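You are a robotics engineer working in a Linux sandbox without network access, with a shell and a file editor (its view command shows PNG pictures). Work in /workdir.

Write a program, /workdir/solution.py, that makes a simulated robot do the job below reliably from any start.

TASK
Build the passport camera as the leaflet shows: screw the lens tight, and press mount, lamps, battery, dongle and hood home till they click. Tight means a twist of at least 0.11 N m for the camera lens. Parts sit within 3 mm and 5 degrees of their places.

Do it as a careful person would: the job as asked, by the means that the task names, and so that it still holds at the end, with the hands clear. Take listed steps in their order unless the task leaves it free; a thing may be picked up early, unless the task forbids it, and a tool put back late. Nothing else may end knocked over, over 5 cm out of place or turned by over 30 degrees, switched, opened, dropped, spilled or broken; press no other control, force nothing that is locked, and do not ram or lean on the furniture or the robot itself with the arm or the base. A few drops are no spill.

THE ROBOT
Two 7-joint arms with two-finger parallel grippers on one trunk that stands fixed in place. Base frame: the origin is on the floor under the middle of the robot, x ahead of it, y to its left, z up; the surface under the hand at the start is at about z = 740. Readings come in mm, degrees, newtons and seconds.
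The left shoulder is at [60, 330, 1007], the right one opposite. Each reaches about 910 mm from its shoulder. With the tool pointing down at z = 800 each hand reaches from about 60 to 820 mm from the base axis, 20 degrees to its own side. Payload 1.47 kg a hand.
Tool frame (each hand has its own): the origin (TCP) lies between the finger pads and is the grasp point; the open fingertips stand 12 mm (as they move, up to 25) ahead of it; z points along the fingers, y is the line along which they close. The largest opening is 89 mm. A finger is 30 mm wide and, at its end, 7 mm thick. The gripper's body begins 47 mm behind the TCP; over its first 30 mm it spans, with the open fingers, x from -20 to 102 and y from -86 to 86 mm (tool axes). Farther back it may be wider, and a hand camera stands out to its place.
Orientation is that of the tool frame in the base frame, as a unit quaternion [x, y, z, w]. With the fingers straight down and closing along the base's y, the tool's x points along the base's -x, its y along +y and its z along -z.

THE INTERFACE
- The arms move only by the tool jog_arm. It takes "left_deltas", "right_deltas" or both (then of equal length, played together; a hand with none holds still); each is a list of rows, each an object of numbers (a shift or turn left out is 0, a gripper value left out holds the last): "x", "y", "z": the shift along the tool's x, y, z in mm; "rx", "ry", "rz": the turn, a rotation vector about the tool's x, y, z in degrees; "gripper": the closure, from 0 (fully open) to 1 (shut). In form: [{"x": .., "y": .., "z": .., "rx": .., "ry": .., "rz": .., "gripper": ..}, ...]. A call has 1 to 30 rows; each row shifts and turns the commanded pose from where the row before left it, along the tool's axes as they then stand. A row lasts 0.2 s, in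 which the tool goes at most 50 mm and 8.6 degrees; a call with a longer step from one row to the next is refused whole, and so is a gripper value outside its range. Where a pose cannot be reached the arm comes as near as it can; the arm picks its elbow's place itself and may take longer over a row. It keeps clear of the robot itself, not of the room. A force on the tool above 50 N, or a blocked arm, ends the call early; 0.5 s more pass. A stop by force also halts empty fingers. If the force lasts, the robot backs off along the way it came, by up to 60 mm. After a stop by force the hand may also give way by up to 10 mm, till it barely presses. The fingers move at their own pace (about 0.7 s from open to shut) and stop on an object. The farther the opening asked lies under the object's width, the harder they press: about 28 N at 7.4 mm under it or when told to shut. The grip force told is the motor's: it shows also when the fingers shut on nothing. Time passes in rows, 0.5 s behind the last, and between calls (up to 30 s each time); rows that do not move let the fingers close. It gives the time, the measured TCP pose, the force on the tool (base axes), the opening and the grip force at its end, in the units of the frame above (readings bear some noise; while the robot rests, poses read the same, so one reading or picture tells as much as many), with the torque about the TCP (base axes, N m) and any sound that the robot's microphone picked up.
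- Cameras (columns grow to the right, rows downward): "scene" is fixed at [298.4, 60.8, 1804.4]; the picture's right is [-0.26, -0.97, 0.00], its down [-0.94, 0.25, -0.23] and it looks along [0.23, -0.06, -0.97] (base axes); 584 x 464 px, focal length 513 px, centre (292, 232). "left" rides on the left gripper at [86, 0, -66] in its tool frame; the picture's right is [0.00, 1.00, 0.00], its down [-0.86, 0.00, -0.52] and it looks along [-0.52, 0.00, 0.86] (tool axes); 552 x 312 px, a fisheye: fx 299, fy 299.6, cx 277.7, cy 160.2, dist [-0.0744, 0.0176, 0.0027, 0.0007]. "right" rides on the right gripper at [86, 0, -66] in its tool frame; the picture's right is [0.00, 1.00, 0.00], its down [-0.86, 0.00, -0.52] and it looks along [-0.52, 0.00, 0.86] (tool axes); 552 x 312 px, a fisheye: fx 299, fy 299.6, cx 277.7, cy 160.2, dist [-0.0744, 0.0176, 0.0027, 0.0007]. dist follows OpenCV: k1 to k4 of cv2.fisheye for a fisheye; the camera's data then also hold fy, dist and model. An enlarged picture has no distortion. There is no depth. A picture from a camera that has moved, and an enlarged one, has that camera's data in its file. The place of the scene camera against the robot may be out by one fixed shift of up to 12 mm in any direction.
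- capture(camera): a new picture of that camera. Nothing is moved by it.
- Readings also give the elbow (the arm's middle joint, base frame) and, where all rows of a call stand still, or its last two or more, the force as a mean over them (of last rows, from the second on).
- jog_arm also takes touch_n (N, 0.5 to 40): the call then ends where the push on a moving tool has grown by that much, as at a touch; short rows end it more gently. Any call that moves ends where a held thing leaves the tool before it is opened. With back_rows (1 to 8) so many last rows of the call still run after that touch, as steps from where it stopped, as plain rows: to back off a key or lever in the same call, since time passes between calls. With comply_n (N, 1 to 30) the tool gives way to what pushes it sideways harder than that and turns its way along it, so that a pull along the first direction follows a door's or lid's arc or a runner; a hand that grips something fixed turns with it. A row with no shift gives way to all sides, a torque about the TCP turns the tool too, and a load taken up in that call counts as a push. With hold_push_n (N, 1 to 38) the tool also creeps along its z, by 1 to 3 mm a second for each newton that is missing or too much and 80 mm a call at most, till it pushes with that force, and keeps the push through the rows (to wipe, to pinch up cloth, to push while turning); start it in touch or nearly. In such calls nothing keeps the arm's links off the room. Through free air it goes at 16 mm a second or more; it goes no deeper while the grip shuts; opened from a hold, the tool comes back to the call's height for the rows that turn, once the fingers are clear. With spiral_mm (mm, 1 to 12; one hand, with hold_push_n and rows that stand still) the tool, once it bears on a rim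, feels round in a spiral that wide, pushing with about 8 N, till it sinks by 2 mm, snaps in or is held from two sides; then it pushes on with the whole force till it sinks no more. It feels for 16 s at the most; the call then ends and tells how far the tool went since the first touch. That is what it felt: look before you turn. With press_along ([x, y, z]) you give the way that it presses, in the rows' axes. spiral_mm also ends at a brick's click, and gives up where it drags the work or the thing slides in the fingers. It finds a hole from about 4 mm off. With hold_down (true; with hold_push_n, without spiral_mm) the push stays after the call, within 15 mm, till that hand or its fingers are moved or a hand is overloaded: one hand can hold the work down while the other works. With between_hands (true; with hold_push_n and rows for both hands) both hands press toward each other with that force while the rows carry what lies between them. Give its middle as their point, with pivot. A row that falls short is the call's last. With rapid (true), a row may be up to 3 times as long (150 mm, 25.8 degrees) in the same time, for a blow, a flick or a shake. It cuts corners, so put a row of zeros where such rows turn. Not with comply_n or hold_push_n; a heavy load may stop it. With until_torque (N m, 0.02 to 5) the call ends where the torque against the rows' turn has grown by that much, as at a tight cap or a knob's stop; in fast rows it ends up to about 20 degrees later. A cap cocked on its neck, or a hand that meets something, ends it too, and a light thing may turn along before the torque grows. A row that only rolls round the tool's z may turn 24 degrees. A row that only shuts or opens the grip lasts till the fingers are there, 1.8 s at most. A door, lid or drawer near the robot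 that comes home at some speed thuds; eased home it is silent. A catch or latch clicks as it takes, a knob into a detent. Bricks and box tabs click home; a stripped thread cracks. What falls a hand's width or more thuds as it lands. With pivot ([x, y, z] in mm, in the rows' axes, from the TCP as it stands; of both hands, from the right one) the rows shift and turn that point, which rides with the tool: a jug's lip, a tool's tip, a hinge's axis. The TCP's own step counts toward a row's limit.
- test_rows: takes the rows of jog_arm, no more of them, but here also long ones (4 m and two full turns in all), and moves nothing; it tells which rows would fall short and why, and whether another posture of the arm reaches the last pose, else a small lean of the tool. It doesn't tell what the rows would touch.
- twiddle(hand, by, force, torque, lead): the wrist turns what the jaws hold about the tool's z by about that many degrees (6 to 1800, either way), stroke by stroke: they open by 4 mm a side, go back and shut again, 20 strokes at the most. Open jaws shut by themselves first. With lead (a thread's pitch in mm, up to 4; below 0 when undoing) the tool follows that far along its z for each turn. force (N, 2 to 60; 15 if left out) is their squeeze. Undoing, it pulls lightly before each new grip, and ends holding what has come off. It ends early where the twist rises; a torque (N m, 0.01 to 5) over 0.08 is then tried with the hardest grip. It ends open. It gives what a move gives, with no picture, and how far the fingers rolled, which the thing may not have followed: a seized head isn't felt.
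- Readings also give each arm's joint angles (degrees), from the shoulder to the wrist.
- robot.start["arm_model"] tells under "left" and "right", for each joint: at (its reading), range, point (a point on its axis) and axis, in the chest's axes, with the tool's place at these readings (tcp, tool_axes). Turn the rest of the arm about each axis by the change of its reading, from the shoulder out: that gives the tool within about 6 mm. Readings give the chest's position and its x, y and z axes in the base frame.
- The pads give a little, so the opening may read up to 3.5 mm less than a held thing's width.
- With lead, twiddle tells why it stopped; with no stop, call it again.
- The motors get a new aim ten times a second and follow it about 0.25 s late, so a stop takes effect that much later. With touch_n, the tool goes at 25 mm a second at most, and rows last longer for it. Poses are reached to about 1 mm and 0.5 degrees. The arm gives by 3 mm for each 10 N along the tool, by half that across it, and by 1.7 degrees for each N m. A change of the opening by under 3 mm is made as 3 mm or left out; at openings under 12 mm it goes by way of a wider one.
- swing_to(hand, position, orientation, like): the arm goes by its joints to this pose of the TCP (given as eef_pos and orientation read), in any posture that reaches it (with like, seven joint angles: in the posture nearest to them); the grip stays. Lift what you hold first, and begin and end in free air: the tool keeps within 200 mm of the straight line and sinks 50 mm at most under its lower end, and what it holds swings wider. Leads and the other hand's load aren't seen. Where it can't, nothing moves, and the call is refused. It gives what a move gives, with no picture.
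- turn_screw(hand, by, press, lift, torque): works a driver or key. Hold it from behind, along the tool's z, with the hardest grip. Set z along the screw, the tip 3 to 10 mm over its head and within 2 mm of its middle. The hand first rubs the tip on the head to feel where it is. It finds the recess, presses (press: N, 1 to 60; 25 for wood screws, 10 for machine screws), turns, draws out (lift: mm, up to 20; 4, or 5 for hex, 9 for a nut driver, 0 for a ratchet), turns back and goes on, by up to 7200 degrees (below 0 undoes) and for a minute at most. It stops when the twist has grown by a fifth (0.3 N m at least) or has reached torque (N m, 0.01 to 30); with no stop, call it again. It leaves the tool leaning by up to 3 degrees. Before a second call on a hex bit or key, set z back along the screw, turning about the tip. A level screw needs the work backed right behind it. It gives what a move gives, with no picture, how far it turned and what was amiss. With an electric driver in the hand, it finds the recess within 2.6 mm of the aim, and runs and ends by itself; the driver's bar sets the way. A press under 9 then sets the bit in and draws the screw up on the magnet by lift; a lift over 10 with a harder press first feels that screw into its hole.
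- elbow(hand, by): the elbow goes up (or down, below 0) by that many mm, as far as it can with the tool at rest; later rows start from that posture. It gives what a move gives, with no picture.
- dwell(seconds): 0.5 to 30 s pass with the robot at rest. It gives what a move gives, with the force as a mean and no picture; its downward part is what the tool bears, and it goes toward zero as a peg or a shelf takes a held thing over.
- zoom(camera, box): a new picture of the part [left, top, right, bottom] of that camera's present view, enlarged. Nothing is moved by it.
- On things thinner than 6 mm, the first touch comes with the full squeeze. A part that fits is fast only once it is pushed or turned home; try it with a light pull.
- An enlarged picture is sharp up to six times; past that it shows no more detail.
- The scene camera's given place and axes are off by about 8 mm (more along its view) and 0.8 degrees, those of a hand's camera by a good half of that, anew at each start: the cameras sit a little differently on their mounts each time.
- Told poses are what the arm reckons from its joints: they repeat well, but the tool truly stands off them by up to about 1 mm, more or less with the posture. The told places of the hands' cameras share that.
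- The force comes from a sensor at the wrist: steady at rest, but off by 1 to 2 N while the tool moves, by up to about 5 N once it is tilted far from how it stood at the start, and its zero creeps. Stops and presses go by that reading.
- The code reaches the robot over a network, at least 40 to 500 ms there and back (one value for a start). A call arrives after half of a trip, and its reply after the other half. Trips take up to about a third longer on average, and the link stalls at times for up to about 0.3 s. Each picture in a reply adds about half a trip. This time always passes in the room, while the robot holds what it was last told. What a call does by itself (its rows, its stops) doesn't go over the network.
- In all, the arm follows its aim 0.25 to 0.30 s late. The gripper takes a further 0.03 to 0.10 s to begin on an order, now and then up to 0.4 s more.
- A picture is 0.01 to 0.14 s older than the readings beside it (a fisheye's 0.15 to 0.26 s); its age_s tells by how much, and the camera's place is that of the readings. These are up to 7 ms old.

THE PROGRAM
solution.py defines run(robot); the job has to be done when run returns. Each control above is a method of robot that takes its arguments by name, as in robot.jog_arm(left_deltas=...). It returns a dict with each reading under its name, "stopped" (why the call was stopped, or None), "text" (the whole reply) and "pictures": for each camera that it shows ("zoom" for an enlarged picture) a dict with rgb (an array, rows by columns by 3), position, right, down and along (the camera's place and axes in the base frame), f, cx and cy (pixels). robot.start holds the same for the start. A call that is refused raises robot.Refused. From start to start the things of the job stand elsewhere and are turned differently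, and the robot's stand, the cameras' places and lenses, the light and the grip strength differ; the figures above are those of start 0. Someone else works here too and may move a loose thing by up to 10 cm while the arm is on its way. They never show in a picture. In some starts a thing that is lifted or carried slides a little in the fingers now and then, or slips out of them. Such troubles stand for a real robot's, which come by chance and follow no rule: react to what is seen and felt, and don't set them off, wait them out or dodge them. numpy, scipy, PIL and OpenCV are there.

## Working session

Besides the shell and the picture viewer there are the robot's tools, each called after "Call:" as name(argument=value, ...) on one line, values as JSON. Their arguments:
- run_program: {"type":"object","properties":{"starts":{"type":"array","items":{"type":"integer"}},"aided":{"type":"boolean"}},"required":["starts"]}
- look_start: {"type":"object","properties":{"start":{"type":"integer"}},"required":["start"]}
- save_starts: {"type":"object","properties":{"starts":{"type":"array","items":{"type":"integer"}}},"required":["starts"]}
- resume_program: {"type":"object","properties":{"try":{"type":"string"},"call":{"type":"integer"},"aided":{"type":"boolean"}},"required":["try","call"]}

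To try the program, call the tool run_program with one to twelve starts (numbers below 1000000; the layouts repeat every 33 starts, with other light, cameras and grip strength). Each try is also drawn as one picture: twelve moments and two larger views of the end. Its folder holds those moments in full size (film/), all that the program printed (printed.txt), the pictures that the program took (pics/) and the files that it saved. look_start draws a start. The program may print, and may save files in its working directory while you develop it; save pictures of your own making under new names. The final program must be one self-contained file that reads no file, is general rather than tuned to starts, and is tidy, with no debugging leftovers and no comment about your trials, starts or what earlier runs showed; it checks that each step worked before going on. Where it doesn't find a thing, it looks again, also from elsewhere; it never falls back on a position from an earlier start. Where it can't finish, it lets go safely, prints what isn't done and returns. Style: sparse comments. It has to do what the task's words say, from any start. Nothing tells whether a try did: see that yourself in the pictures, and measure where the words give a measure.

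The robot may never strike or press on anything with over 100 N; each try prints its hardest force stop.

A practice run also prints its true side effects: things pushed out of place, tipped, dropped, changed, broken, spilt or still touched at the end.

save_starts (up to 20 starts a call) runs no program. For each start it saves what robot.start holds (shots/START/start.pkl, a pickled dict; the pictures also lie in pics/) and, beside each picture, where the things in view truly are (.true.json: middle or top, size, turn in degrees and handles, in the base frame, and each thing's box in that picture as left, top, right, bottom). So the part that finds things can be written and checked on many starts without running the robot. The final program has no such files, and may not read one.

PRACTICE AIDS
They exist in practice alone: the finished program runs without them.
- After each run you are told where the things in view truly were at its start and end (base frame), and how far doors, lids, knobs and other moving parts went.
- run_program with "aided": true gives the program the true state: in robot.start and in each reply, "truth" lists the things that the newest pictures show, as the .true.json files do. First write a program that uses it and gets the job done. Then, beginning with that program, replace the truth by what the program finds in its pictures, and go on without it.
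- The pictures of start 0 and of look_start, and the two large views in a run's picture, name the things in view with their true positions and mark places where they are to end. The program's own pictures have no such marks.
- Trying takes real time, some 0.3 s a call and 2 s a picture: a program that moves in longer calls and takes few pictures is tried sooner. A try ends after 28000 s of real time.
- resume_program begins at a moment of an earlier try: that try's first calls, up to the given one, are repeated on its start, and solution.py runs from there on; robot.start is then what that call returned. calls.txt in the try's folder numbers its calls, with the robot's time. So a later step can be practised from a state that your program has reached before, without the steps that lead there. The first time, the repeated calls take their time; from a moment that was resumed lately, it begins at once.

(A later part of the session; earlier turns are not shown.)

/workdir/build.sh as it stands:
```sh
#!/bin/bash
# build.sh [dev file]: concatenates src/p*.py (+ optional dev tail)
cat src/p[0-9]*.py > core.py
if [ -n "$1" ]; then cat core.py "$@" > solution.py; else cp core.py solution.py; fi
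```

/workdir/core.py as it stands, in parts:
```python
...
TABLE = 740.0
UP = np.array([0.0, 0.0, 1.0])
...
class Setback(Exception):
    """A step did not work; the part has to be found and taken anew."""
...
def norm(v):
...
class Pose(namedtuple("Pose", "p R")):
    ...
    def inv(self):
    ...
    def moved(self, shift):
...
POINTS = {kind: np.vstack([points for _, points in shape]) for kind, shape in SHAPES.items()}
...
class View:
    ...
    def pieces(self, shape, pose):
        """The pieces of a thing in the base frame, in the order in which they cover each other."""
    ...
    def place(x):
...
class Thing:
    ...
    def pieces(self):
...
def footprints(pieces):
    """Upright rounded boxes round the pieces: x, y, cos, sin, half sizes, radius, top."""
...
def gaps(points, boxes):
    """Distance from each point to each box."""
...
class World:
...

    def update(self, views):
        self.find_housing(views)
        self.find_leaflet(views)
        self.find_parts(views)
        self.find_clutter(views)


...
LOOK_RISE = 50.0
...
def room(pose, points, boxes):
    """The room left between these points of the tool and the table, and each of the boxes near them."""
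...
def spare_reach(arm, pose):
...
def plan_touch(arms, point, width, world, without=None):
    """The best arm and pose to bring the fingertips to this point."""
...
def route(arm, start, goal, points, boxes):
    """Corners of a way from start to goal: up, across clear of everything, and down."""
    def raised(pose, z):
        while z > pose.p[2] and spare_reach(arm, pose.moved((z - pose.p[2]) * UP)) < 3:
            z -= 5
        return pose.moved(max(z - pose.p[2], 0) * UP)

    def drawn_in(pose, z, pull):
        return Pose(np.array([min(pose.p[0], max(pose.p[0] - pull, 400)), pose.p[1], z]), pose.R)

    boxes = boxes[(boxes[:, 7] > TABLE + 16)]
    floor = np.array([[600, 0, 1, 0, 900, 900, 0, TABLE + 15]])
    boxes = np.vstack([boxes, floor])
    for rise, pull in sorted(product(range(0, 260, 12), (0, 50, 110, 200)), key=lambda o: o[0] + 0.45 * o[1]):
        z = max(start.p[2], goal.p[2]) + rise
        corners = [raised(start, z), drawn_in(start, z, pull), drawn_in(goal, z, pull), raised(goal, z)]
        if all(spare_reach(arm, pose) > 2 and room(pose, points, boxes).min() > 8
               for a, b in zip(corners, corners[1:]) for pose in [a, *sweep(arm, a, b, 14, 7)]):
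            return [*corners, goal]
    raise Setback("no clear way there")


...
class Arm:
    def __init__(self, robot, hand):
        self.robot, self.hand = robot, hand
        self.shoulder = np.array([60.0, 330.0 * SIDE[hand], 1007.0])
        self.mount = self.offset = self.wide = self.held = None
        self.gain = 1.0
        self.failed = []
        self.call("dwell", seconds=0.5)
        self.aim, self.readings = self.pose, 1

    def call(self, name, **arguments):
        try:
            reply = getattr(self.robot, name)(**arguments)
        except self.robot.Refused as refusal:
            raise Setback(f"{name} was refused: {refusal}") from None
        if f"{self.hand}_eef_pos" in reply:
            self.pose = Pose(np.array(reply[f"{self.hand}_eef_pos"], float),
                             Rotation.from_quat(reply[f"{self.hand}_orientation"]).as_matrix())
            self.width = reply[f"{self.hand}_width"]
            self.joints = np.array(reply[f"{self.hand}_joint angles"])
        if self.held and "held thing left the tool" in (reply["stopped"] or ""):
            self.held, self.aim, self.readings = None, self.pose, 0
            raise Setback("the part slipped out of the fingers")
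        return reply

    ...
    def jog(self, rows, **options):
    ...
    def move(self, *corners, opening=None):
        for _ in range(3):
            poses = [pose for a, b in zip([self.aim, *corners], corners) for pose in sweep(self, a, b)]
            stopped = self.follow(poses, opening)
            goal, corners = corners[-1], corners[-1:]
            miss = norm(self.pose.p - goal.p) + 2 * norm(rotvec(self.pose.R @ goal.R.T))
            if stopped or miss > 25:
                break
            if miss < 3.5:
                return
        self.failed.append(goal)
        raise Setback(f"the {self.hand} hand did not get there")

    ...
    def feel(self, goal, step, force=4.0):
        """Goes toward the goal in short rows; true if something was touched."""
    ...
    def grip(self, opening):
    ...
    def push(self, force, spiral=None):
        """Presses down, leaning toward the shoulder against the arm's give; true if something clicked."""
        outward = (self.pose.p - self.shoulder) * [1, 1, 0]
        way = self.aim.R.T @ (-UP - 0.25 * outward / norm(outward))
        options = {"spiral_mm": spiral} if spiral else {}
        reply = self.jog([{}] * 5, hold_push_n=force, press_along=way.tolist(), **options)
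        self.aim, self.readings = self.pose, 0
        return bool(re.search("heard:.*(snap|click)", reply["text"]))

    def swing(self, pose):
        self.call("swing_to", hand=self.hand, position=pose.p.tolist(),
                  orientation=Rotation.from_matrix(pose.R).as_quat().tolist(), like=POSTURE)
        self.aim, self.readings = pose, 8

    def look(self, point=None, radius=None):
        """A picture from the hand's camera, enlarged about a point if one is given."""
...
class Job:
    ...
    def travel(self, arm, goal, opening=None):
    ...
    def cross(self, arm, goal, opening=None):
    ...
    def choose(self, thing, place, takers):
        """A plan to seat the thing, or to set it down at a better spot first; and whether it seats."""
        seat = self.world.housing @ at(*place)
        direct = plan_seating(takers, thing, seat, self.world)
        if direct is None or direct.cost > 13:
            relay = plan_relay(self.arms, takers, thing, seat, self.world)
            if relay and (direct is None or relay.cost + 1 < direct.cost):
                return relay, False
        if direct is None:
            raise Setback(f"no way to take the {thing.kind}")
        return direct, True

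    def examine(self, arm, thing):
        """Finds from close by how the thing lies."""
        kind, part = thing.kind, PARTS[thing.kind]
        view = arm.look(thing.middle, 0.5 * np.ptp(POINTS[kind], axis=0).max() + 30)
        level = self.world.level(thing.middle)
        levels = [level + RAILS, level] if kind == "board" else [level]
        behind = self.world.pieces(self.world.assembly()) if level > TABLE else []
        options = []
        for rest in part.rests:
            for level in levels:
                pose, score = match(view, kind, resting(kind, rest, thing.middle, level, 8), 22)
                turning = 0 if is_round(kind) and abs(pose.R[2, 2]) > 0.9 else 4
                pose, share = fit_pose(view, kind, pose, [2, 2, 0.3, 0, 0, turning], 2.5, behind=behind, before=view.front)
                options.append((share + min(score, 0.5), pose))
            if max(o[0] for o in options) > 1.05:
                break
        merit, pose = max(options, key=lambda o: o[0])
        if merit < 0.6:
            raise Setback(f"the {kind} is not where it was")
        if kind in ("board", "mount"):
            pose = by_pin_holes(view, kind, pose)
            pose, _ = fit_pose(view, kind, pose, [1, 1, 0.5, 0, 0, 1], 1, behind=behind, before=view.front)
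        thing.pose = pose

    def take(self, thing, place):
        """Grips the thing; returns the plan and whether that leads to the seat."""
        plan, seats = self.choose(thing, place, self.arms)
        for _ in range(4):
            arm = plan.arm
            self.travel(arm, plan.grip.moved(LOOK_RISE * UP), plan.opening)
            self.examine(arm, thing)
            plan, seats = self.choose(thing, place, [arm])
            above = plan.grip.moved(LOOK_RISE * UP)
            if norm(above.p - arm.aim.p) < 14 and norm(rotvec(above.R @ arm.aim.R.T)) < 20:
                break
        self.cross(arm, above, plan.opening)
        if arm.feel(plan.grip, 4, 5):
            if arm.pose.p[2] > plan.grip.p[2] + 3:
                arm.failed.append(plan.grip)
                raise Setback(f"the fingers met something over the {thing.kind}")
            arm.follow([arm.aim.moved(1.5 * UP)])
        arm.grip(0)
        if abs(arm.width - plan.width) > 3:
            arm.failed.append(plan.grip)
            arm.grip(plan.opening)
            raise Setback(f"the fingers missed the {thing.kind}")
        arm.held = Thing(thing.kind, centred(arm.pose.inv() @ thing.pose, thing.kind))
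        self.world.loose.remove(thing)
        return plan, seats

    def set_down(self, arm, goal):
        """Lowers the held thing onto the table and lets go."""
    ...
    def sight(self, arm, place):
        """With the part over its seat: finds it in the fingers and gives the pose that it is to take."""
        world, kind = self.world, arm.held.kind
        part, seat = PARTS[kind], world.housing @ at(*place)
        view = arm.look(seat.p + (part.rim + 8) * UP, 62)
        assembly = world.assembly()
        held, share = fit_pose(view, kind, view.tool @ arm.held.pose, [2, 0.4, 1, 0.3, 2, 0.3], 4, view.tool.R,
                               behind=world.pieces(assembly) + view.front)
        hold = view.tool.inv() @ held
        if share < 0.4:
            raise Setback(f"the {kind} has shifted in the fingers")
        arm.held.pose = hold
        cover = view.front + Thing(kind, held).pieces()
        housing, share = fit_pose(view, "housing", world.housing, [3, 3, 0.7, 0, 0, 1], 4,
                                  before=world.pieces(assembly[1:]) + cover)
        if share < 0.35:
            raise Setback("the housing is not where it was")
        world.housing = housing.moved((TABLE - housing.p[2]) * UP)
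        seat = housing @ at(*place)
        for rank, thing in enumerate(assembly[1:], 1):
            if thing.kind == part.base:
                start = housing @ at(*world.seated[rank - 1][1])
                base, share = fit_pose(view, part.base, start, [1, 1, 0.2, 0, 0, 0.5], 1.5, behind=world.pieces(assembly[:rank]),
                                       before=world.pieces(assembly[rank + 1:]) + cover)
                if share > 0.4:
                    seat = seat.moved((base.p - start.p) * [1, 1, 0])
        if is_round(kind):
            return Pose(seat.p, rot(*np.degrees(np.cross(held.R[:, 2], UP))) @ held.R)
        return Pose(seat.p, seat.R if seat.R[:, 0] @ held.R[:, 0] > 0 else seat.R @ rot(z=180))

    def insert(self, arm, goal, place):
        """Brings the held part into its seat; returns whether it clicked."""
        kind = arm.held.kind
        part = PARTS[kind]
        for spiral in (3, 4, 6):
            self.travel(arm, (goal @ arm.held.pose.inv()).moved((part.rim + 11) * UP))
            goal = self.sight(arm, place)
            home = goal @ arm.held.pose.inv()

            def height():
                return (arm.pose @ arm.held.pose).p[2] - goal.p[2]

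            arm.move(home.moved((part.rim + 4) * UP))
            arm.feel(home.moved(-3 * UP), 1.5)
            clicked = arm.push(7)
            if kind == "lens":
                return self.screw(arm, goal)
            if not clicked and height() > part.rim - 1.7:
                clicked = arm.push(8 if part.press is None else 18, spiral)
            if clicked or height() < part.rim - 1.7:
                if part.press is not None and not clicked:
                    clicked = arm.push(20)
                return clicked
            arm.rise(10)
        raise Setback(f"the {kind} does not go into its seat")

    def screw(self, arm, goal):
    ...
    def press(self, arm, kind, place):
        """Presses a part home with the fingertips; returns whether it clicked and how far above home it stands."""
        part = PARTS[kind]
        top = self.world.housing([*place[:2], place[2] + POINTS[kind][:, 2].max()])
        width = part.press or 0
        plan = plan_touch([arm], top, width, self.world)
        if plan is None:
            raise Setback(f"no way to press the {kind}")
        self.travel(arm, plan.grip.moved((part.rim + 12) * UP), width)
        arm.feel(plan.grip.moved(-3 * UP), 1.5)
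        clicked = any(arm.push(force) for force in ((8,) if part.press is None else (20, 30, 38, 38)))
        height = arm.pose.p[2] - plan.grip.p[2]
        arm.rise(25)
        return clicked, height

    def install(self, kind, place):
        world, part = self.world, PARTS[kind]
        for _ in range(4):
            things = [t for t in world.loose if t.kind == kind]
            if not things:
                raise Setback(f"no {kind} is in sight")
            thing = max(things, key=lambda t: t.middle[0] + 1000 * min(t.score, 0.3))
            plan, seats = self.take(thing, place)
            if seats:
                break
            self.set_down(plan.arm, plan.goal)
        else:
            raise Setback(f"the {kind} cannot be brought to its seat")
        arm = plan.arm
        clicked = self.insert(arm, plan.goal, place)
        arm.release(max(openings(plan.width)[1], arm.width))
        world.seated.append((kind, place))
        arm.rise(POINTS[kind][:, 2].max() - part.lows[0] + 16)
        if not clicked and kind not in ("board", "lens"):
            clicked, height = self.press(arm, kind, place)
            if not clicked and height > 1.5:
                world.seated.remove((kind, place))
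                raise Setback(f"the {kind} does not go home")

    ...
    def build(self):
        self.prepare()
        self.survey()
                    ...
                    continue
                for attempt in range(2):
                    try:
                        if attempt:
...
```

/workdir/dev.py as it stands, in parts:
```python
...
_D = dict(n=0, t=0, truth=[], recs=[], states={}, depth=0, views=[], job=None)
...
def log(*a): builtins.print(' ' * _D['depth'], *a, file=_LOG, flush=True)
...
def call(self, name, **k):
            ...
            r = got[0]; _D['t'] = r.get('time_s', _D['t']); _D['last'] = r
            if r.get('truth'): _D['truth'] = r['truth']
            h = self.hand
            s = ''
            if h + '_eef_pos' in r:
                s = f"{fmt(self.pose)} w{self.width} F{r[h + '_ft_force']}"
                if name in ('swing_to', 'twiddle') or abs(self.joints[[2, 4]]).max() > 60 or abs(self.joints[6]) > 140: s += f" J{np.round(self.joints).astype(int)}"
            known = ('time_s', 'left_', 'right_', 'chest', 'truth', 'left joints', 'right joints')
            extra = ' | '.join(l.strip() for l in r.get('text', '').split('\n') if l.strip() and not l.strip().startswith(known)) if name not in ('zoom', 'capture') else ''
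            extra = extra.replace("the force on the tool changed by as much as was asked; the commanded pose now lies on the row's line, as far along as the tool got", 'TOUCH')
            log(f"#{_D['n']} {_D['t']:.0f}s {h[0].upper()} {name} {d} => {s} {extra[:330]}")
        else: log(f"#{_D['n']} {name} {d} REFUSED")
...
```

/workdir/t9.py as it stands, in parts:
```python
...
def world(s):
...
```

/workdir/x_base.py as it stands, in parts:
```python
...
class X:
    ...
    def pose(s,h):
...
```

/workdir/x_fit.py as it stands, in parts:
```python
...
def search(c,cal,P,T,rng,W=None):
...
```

View /workdir/runs/002_start0/pics/001_zoom.png

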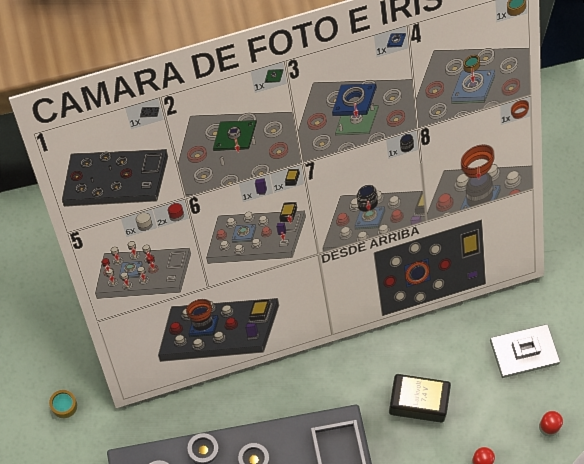

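```bash
cd /workdir && cat > ed.py <<'EOF'
def sub(f,a,b,n=1):
    import glob
    f=glob.glob(f'/workdir/src/{f}*')[0] if not f.endswith('.py') else f
    s=open(f).read()
    assert s.count(a)>=1,(f,a[:60])
    assert n==0 or s.count(a)==n,(f,a[:60],s.count(a))
    open(f,'w').write(s.replace(a,b))
EOF
python - <<'EOF'
from ed import sub
sub('p6','''        self.failed = []
''','''        self.failed = []
        self.clicked = False
''')
sub('p6','''        if self.held and "held thing''','''        self.clicked |= bool(re.search("heard:.*(snap|click)", reply["text"]))
        if self.held and "held thing''')
sub('p6','''        """Presses down, leaning toward the shoulder against the arm's give; true if something clicked."""''','''        """Presses down, leaning toward the shoulder against the arm's give."""''')
sub('p6','''        reply = self.jog([{}] * 5, hold_push_n=force, press_along=way.tolist(), **options)
        self.aim, self.readings = self.pose, 0
        return bool(re.search("heard:.*(snap|click)", reply["text"]))
''','''        self.jog([{}] * 5, hold_push_n=force, press_along=way.tolist(), **options)
        self.aim, self.readings = self.pose, 0

    def push_home(self, *forces):
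        """Presses ever harder till something clicks, then eases off."""
        for force in forces:
            if not self.clicked:
                self.push(force)
        self.push(2)
''')
sub('p5','''    floor = np.array([[600, 0, 1, 0, 900, 900, 0, TABLE + 15]])
    boxes = np.vstack([boxes, floor])
    for rise, pull in sorted(product(range(0, 260, 12), (0, 50, 110, 200)), key=lambda o: o[0] + 0.45 * o[1]):
        z = max(start.p[2], goal.p[2]) + rise
        corners = [raised(start, z), drawn_in(start, z, pull), drawn_in(goal, z, pull), raised(goal, z)]
        if all(spare_reach(arm, pose) > 2 and room(pose, points, boxes).min() > 8
''','''    ways = sorted(product(range(0, 260, 12), (0, 50, 110, 200)), key=lambda o: o[0] + 0.45 * o[1])
    for floor, (rise, pull) in product((41, 15), ways):
        below = np.vstack([boxes, [600, 0, 1, 0, 900, 900, 0, TABLE + floor]])
        z = max(start.p[2], goal.p[2]) + rise
        corners = [raised(start, z), drawn_in(start, z, pull), drawn_in(goal, z, pull), raised(goal, z)]
        if all(spare_reach(arm, pose) > 2 and room(pose, points, below).min() > 8
''')
sub('p7','''        if direct is None:
            raise Setback(f"no way to take the {thing.kind}")
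        return direct, True''','''        return direct, True''')
sub('p7','''        plan, seats = self.choose(thing, place, self.arms)
        for _ in range(4):
            arm = plan.arm
            self.travel(arm, plan.grip.moved(LOOK_RISE * UP), plan.opening)
            self.examine(arm, thing)
            plan, seats = self.choose(thing, place, [arm])
            above = plan.grip.moved(LOOK_RISE * UP)
''','''        plan = self.choose(thing, place, self.arms)[0] or plan_touch(self.arms, thing.middle + 15 * UP, 40, self.world, thing)
        for _ in range(5):
            if plan is None:
                raise Setback(f"no way to take the {thing.kind}")
            arm = plan.arm
            self.travel(arm, plan.grip.moved(LOOK_RISE * UP), plan.opening)
            self.examine(arm, thing)
            plan, seats = self.choose(thing, place, [arm])
            if plan is None:
                plan = self.choose(thing, place, self.arms)[0]
                continue
            above = plan.grip.moved(LOOK_RISE * UP)
''')
sub('p7','''                break
        self.cross(arm, above''','''                break
        else:
            raise Setback(f"the {thing.kind} looks different from each side")
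        self.cross(arm, above''')
sub('p7','''        thing.pose = pose

''','''        thing.pose = pose
        self.world.explain(thing)

''')
sub('p4','''    def update(self, views):''','''    def explain(self, thing):
        """Drops the clutter that was only this thing's image."""
        spots = self.clutter[:, :3] * [1, 1, 0]
        self.clutter = self.clutter[gaps(spots, footprints(thing.pieces())).min(1) > 9]

    def update(self, views):''')
sub('p7','''        if share < 0.4:
            raise Setback(f"the {kind} has shifted''','''        if share < 0.2:
            raise Setback(f"the {kind} has shifted''')
sub('p7','''        """Brings the held part into its seat; returns whether it clicked."""''','''        """Brings the held part into its seat."""''')
sub('p7','''            self.travel(arm, (goal @ arm.held.pose.inv()).moved((part.rim + 11) * UP))''','''            self.travel(arm, (goal @ arm.held.pose.inv()).moved(max(part.rim + 11, 52 - place[2]) * UP))''')
sub('p7','''            arm.feel(home.moved(-3 * UP), 1.5)
            clicked = arm.push(7)
            if kind == "lens":
                return self.screw(arm, goal)
            if not clicked and height() > part.rim - 1.7:
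                clicked = arm.push(8 if part.press is None else 18, spiral)
            if clicked or height() < part.rim - 1.7:
                if part.press is not None and not clicked:
                    clicked = arm.push(20)
                return clicked
            arm.rise(10)''','''            arm.clicked = False
            arm.feel(home.moved(-3 * UP), 1.5)
            arm.push(7)
            if kind == "lens":
                return self.screw(arm, goal)
            if not arm.clicked and height() > part.rim - 1.7:
                arm.push(8 if part.press is None else 18, spiral)
            inside = arm.clicked or height() < part.rim - 1.7
            arm.push_home(*[20] if inside and part.press is not None else [])
            if inside:
                return
            arm.rise(10)''')
sub('p7','''        arm.feel(plan.grip.moved(-3 * UP), 1.5)
        clicked = any(arm.push(force) for force in ((8,) if part.press is None else (20, 30, 38, 38)))
        height = arm.pose.p[2] - plan.grip.p[2]
        arm.rise(25)
        return clicked, height''','''        arm.feel(plan.grip.moved(-3 * UP), 1.5)
        arm.push_home(*(8,) if part.press is None else (20, 30, 38, 38))
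        height = arm.pose.p[2] - plan.grip.p[2]
        arm.rise(25)
        return height''')
sub('p7','''returns whether it clicked and how far above home it stands.''','''returns how far above home it stands.''')
sub('p7','''        clicked = self.insert(arm, plan.goal, place)''','''        self.insert(arm, plan.goal, place)''')
sub('p7','''        if not clicked and kind not in ("board", "lens"):
            clicked, height = self.press(arm, kind, place)
            if not clicked and height > 1.5:''','''        if not arm.clicked and kind not in ("board", "lens"):
            height = self.press(arm, kind, place)
            if not arm.clicked and height > 1.5:''')
sub('p7','range(2):\n                    try','range(3):\n                    try')
sub('p7','''            arm.rise(25)
            if arm.held:''','''            if arm.pose.p[2] < TABLE + 150:
                arm.rise(25)
            if arm.held:''')
sub('dev.py','''            if r.get('truth'): _D['truth'] = r['truth']
''','''            if r.get('truth'):
                for t in r['truth']:
                    old = [o for o in _D['truth'] if o['name'] == t['name']]
                    if len(old) < sum(o['name'] == t['name'] for o in r['truth']) or (t['name'] in ('flash pod', 'iris emitter') and _D.get('names') != [o['name'] for o in r['truth']]): continue
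                    o = min(old, key=lambda o: norm(np.subtract(o['centre'], t['centre'])))
                    d = norm(np.subtract(o['centre'], t['centre']))
                    if (d > 2.5 or abs(t['tilt'] - o['tilt']) > 8) and not (self.held and norm(t['centre'] - (self.pose @ self.held.pose)(POINTS[self.held.kind].mean(0))) < 14):
                        log(f"!! MOVED {t['name']} {o['centre']} yaw{o['yaw']} -> {t['centre']} yaw{t['yaw']} tilt{t['tilt']}")
                _D['truth'] = r['truth']; _D['names'] = [o['name'] for o in r['truth']]
''')
EOF
./build.sh dev.py && python -c "import solution" && rm -f log.txt
cat > lg.sh <<'EOF'
#!/bin/bash
# lg.sh RUN : digest of logs
for d in runs/$1*; do echo "## $d $(tail -1 $d/printed.txt | cut -c1-80)"; grep -n "PRINT\|!!\|Traceback\|Error\|REFUSED\|left the tool\|thud\|crack\|above 50\|blocked\|set_down(\|spiral_mm" $d/log.txt | sed 's/  */ /g' | cut -c1-${2:-190} | head -${3:-25}; done
EOF
chmod +x lg.sh
```

```text
(no output)
```

Call:
run_program(starts=[0,1,2,3], aided=true)

```text
start 0: the program ran to its end; ended at 739 s after 292 calls; force stops 1, the hardest at 54 N; side effects: none; picture: runs/012_start0/film.png
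truly, at the start (base frame, mm): camera housing middle [619.0, 20.0, 760.0], turned -93.0 degrees; sensor board middle [661.0, 229.0, 756.0], turned -90.0 degrees; lens filter middle [764.0, 160.0, 745.0], turned -23.0 degrees; lens mount middle [802.0, 279.0, 747.0], turned -115.0 degrees; camera lens middle [488.0, 400.0, 762.0], turned -179.0 degrees; lens hood middle [684.0, 438.0, 752.0], turned -8.0 degrees; iris emitter middle [633.0, -265.0, 750.0], turned -179.0 degrees; flash pod middle [605.0, -322.0, 750.0], turned 2.0 degrees; flash pod middle [497.0, -65.0, 750.0], turned -152.0 degrees; flash pod middle [431.0, -70.0, 750.0], turned -15.0 degrees; iris emitter middle [615.0, -196.0, 750.0], turned 93.0 degrees; flash pod middle [495.0, 22.0, 750.0], turned -169.0 degrees; flash pod middle [487.0, -286.0, 750.0], turned -30.0 degrees; flash pod middle [504.0, -226.0, 750.0], turned -75.0 degrees; camera battery middle [685.0, -156.0, 751.0], turned -24.0 degrees; signing dongle middle [424.0, -147.0, 746.0], turned -130.0 degrees
truly, at the end (base frame, mm): camera housing middle [613.0, 17.0, 760.0], turned -95.0 degrees; sensor board middle [615.0, 47.0, 772.0], turned -96.0 degrees; lens filter middle [615.0, 47.0, 783.0], turned -41.0 degrees; lens mount middle [615.0, 47.0, 777.0], turned -96.0 degrees; camera lens middle [615.0, 47.0, 800.0], turned 152.0 degrees; lens hood middle [615.0, 47.0, 827.0], turned -39.0 degrees; iris emitter middle [621.0, 106.0, 777.0], turned -150.0 degrees; flash pod middle [675.0, 41.0, 777.0], turned 31.0 degrees; flash pod middle [654.0, 0.0, 777.0], turned -153.0 degrees; flash pod middle [556.0, 52.0, 777.0], turned -17.0 degrees; iris emitter middle [610.0, -13.0, 777.0], turned 105.0 degrees; flash pod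 middle [577.0, 93.0, 777.0], turned -171.0 degrees; flash pod middle [569.0, 8.0, 777.0], turned -1.0 degrees; flash pod middle [662.0, 85.0, 777.0], turned -47.0 degrees; camera battery middle [634.0, -74.0, 777.0], turned -95.0 degrees; signing dongle middle [559.0, -67.0, 789.0], turned 85.0 degrees
calls 292 time 738.6

start 1: the program ran to its end; ended at 746 s after 329 calls; force stops 0; side effects: none; picture: runs/012_start1/film.png
truly, at the start (base frame, mm): camera housing middle [636.0, 12.0, 760.0], turned -80.0 degrees; sensor board middle [583.0, 191.0, 756.0], turned -90.0 degrees; lens filter middle [487.0, -15.0, 745.0], turned -112.0 degrees; lens mount middle [694.0, 299.0, 747.0], turned 51.0 degrees; camera lens middle [429.0, 177.0, 762.0], turned 158.0 degrees; lens hood middle [466.0, 326.0, 752.0], turned -139.0 degrees; iris emitter middle [476.0, -363.0, 750.0], turned 98.0 degrees; flash pod middle [649.0, -250.0, 750.0], turned 39.0 degrees; flash pod middle [488.0, -153.0, 750.0], turned 67.0 degrees; flash pod middle [504.0, -100.0, 750.0], turned 111.0 degrees; iris emitter middle [638.0, -165.0, 750.0], turned -57.0 degrees; flash pod middle [511.0, -194.0, 750.0], turned -176.0 degrees; flash pod middle [673.0, -385.0, 750.0], turned 68.0 degrees; flash pod middle [568.0, -225.0, 750.0], turned 41.0 degrees; camera battery middle [828.0, -261.0, 751.0], turned -17.0 degrees; signing dongle middle [742.0, -354.0, 746.0], turned -125.0 degrees
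truly, at the end (base frame, mm): camera housing middle [630.0, 7.0, 760.0], turned -83.0 degrees; sensor board middle [626.0, 37.0, 772.0], turned -85.0 degrees; lens filter middle [627.0, 37.0, 783.0], turned -112.0 degrees; lens mount middle [627.0, 37.0, 777.0], turned 97.0 degrees; camera lens middle [627.0, 37.0, 800.0], turned 148.0 degrees; lens hood middle [627.0, 37.0, 827.0], turned -167.0 degrees; iris emitter middle [619.0, 96.0, 777.0], turned 140.0 degrees; flash pod middle [674.0, 0.0, 777.0], turned 66.0 degrees; flash pod middle [567.0, 30.0, 777.0], turned 79.0 degrees; flash pod middle [579.0, 74.0, 777.0], turned 124.0 degrees; iris emitter middle [633.0, -23.0, 777.0], turned -60.0 degrees; flash pod middle [589.0, -10.0, 777.0], turned -164.0 degrees; flash pod middle [686.0, 44.0, 777.0], turned 95.0 degrees; flash pod middle [663.0, 84.0, 777.0], turned 54.0 degrees; camera battery middle [670.0, -77.0, 777.0], turned 98.0 degrees; signing dongle middle [594.0, -86.0, 788.0], turned 97.0 degrees
[255] dongle: the housing is not where it was
calls 329 time 745.7

start 2: the program ran to its end; ended at 686 s after 305 calls; force stops 1, the hardest at 50 N; side effects: none; picture: runs/012_start2/film.png
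truly, at the start (base frame, mm): camera housing middle [596.0, -93.0, 760.0], turned -11.0 degrees; sensor board middle [626.0, 68.0, 756.0], turned -86.0 degrees; lens filter middle [574.0, 152.0, 745.0], turned -3.0 degrees; lens mount middle [738.0, 309.0, 747.0], turned 100.0 degrees; camera lens middle [850.0, 248.0, 762.0], turned -72.0 degrees; lens hood middle [569.0, 302.0, 752.0], turned -42.0 degrees; iris emitter middle [402.0, -404.0, 750.0], turned -73.0 degrees; flash pod middle [783.0, -474.0, 750.0], turned -55.0 degrees; flash pod middle [658.0, -348.0, 750.0], turned -48.0 degrees; flash pod middle [569.0, -449.0, 750.0], turned -72.0 degrees; iris emitter middle [473.0, -226.0, 750.0], turned 25.0 degrees; flash pod middle [710.0, 63.0, 750.0], turned -35.0 degrees; flash pod middle [581.0, -269.0, 750.0], turned 153.0 degrees; flash pod middle [831.0, -406.0, 750.0], turned -165.0 degrees; camera battery middle [738.0, -290.0, 751.0], turned -159.0 degrees; signing dongle middle [628.0, -293.0, 746.0], turned -9.0 degrees
truly, at the end (base frame, mm): camera housing middle [594.0, -93.0, 760.0], turned -11.0 degrees; sensor board middle [565.0, -87.0, 772.0], turned -12.0 degrees; lens filter middle [564.0, -87.0, 783.0], turned -18.0 degrees; lens mount middle [565.0, -87.0, 777.0], turned -11.0 degrees; camera lens middle [565.0, -87.0, 800.0], turned -101.0 degrees; lens hood middle [565.0, -87.0, 827.0], turned -72.0 degrees; iris emitter middle [506.0, -76.0, 777.0], turned -29.0 degrees; flash pod middle [598.0, -137.0, 777.0], turned -25.0 degrees; flash pod middle [553.0, -146.0, 777.0], turned -19.0 degrees; flash pod middle [515.0, -121.0, 777.0], turned -44.0 degrees; iris emitter middle [624.0, -99.0, 777.0], turned 39.0 degrees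; flash pod middle [577.0, -29.0, 777.0], turned -51.0 degrees; flash pod middle [532.0, -37.0, 777.0], turned -177.0 degrees; flash pod middle [615.0, -54.0, 777.0], turned -136.0 degrees; camera battery middle [686.0, -81.0, 777.0], turned 169.0 degrees; signing dongle middle [672.0, -155.0, 788.0], turned 169.0 degrees
calls 305 time 686.0

start 3: the program ran to its end; ended at 675 s after 308 calls; force stops 0; side effects: none; picture: runs/012_start3/film.png
truly, at the start (base frame, mm): camera housing middle [664.0, 126.0, 760.0], turned -96.0 degrees; sensor board middle [633.0, 388.0, 756.0], turned -111.0 degrees; lens filter middle [747.0, 305.0, 745.0], turned -135.0 degrees; lens mount middle [470.0, 237.0, 747.0], turned -18.0 degrees; camera lens middle [550.0, 399.0, 762.0], turned -171.0 degrees; lens hood middle [774.0, 559.0, 752.0], turned 168.0 degrees; iris emitter middle [512.0, -122.0, 750.0], turned -27.0 degrees; flash pod middle [589.0, -41.0, 750.0], turned 180.0 degrees; flash pod middle [811.0, -193.0, 750.0], turned -115.0 degrees; flash pod middle [606.0, -109.0, 750.0], turned -35.0 degrees; iris emitter middle [685.0, -138.0, 750.0], turned -19.0 degrees; flash pod middle [662.0, 290.0, 750.0], turned -132.0 degrees; flash pod middle [871.0, -85.0, 750.0], turned 15.0 degrees; flash pod middle [522.0, -3.0, 750.0], turned 71.0 degrees; camera battery middle [478.0, 89.0, 751.0], turned 26.0 degrees; signing dongle middle [502.0, -203.0, 746.0], turned -153.0 degrees
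truly, at the end (base frame, mm): camera housing middle [662.0, 127.0, 760.0], turned -97.0 degrees; sensor board middle [665.0, 157.0, 772.0], turned -96.0 degrees; lens filter middle [666.0, 157.0, 783.0], turned -151.0 degrees; lens mount middle [665.0, 157.0, 777.0], turned -96.0 degrees; camera lens middle [665.0, 157.0, 800.0], turned 164.0 degrees; lens hood middle [665.0, 157.0, 827.0], turned 139.0 degrees; iris emitter middle [658.0, 97.0, 777.0], turned 1.0 degrees; flash pod middle [618.0, 120.0, 777.0], turned -167.0 degrees; flash pod middle [713.0, 194.0, 777.0], turned -86.0 degrees; flash pod middle [629.0, 204.0, 777.0], turned -21.0 degrees; iris emitter middle [673.0, 216.0, 777.0], turned -5.0 degrees; flash pod middle [702.0, 109.0, 777.0], turned -148.0 degrees; flash pod middle [725.0, 149.0, 777.0], turned 28.0 degrees; flash pod middle [606.0, 165.0, 777.0], turned 85.0 degrees; camera battery middle [680.0, 36.0, 777.0], turned 83.0 degrees; signing dongle middle [605.0, 46.0, 788.0], turned 83.0 degrees
[257] lens: the lens is not where it was
calls 308 time 674.9
```

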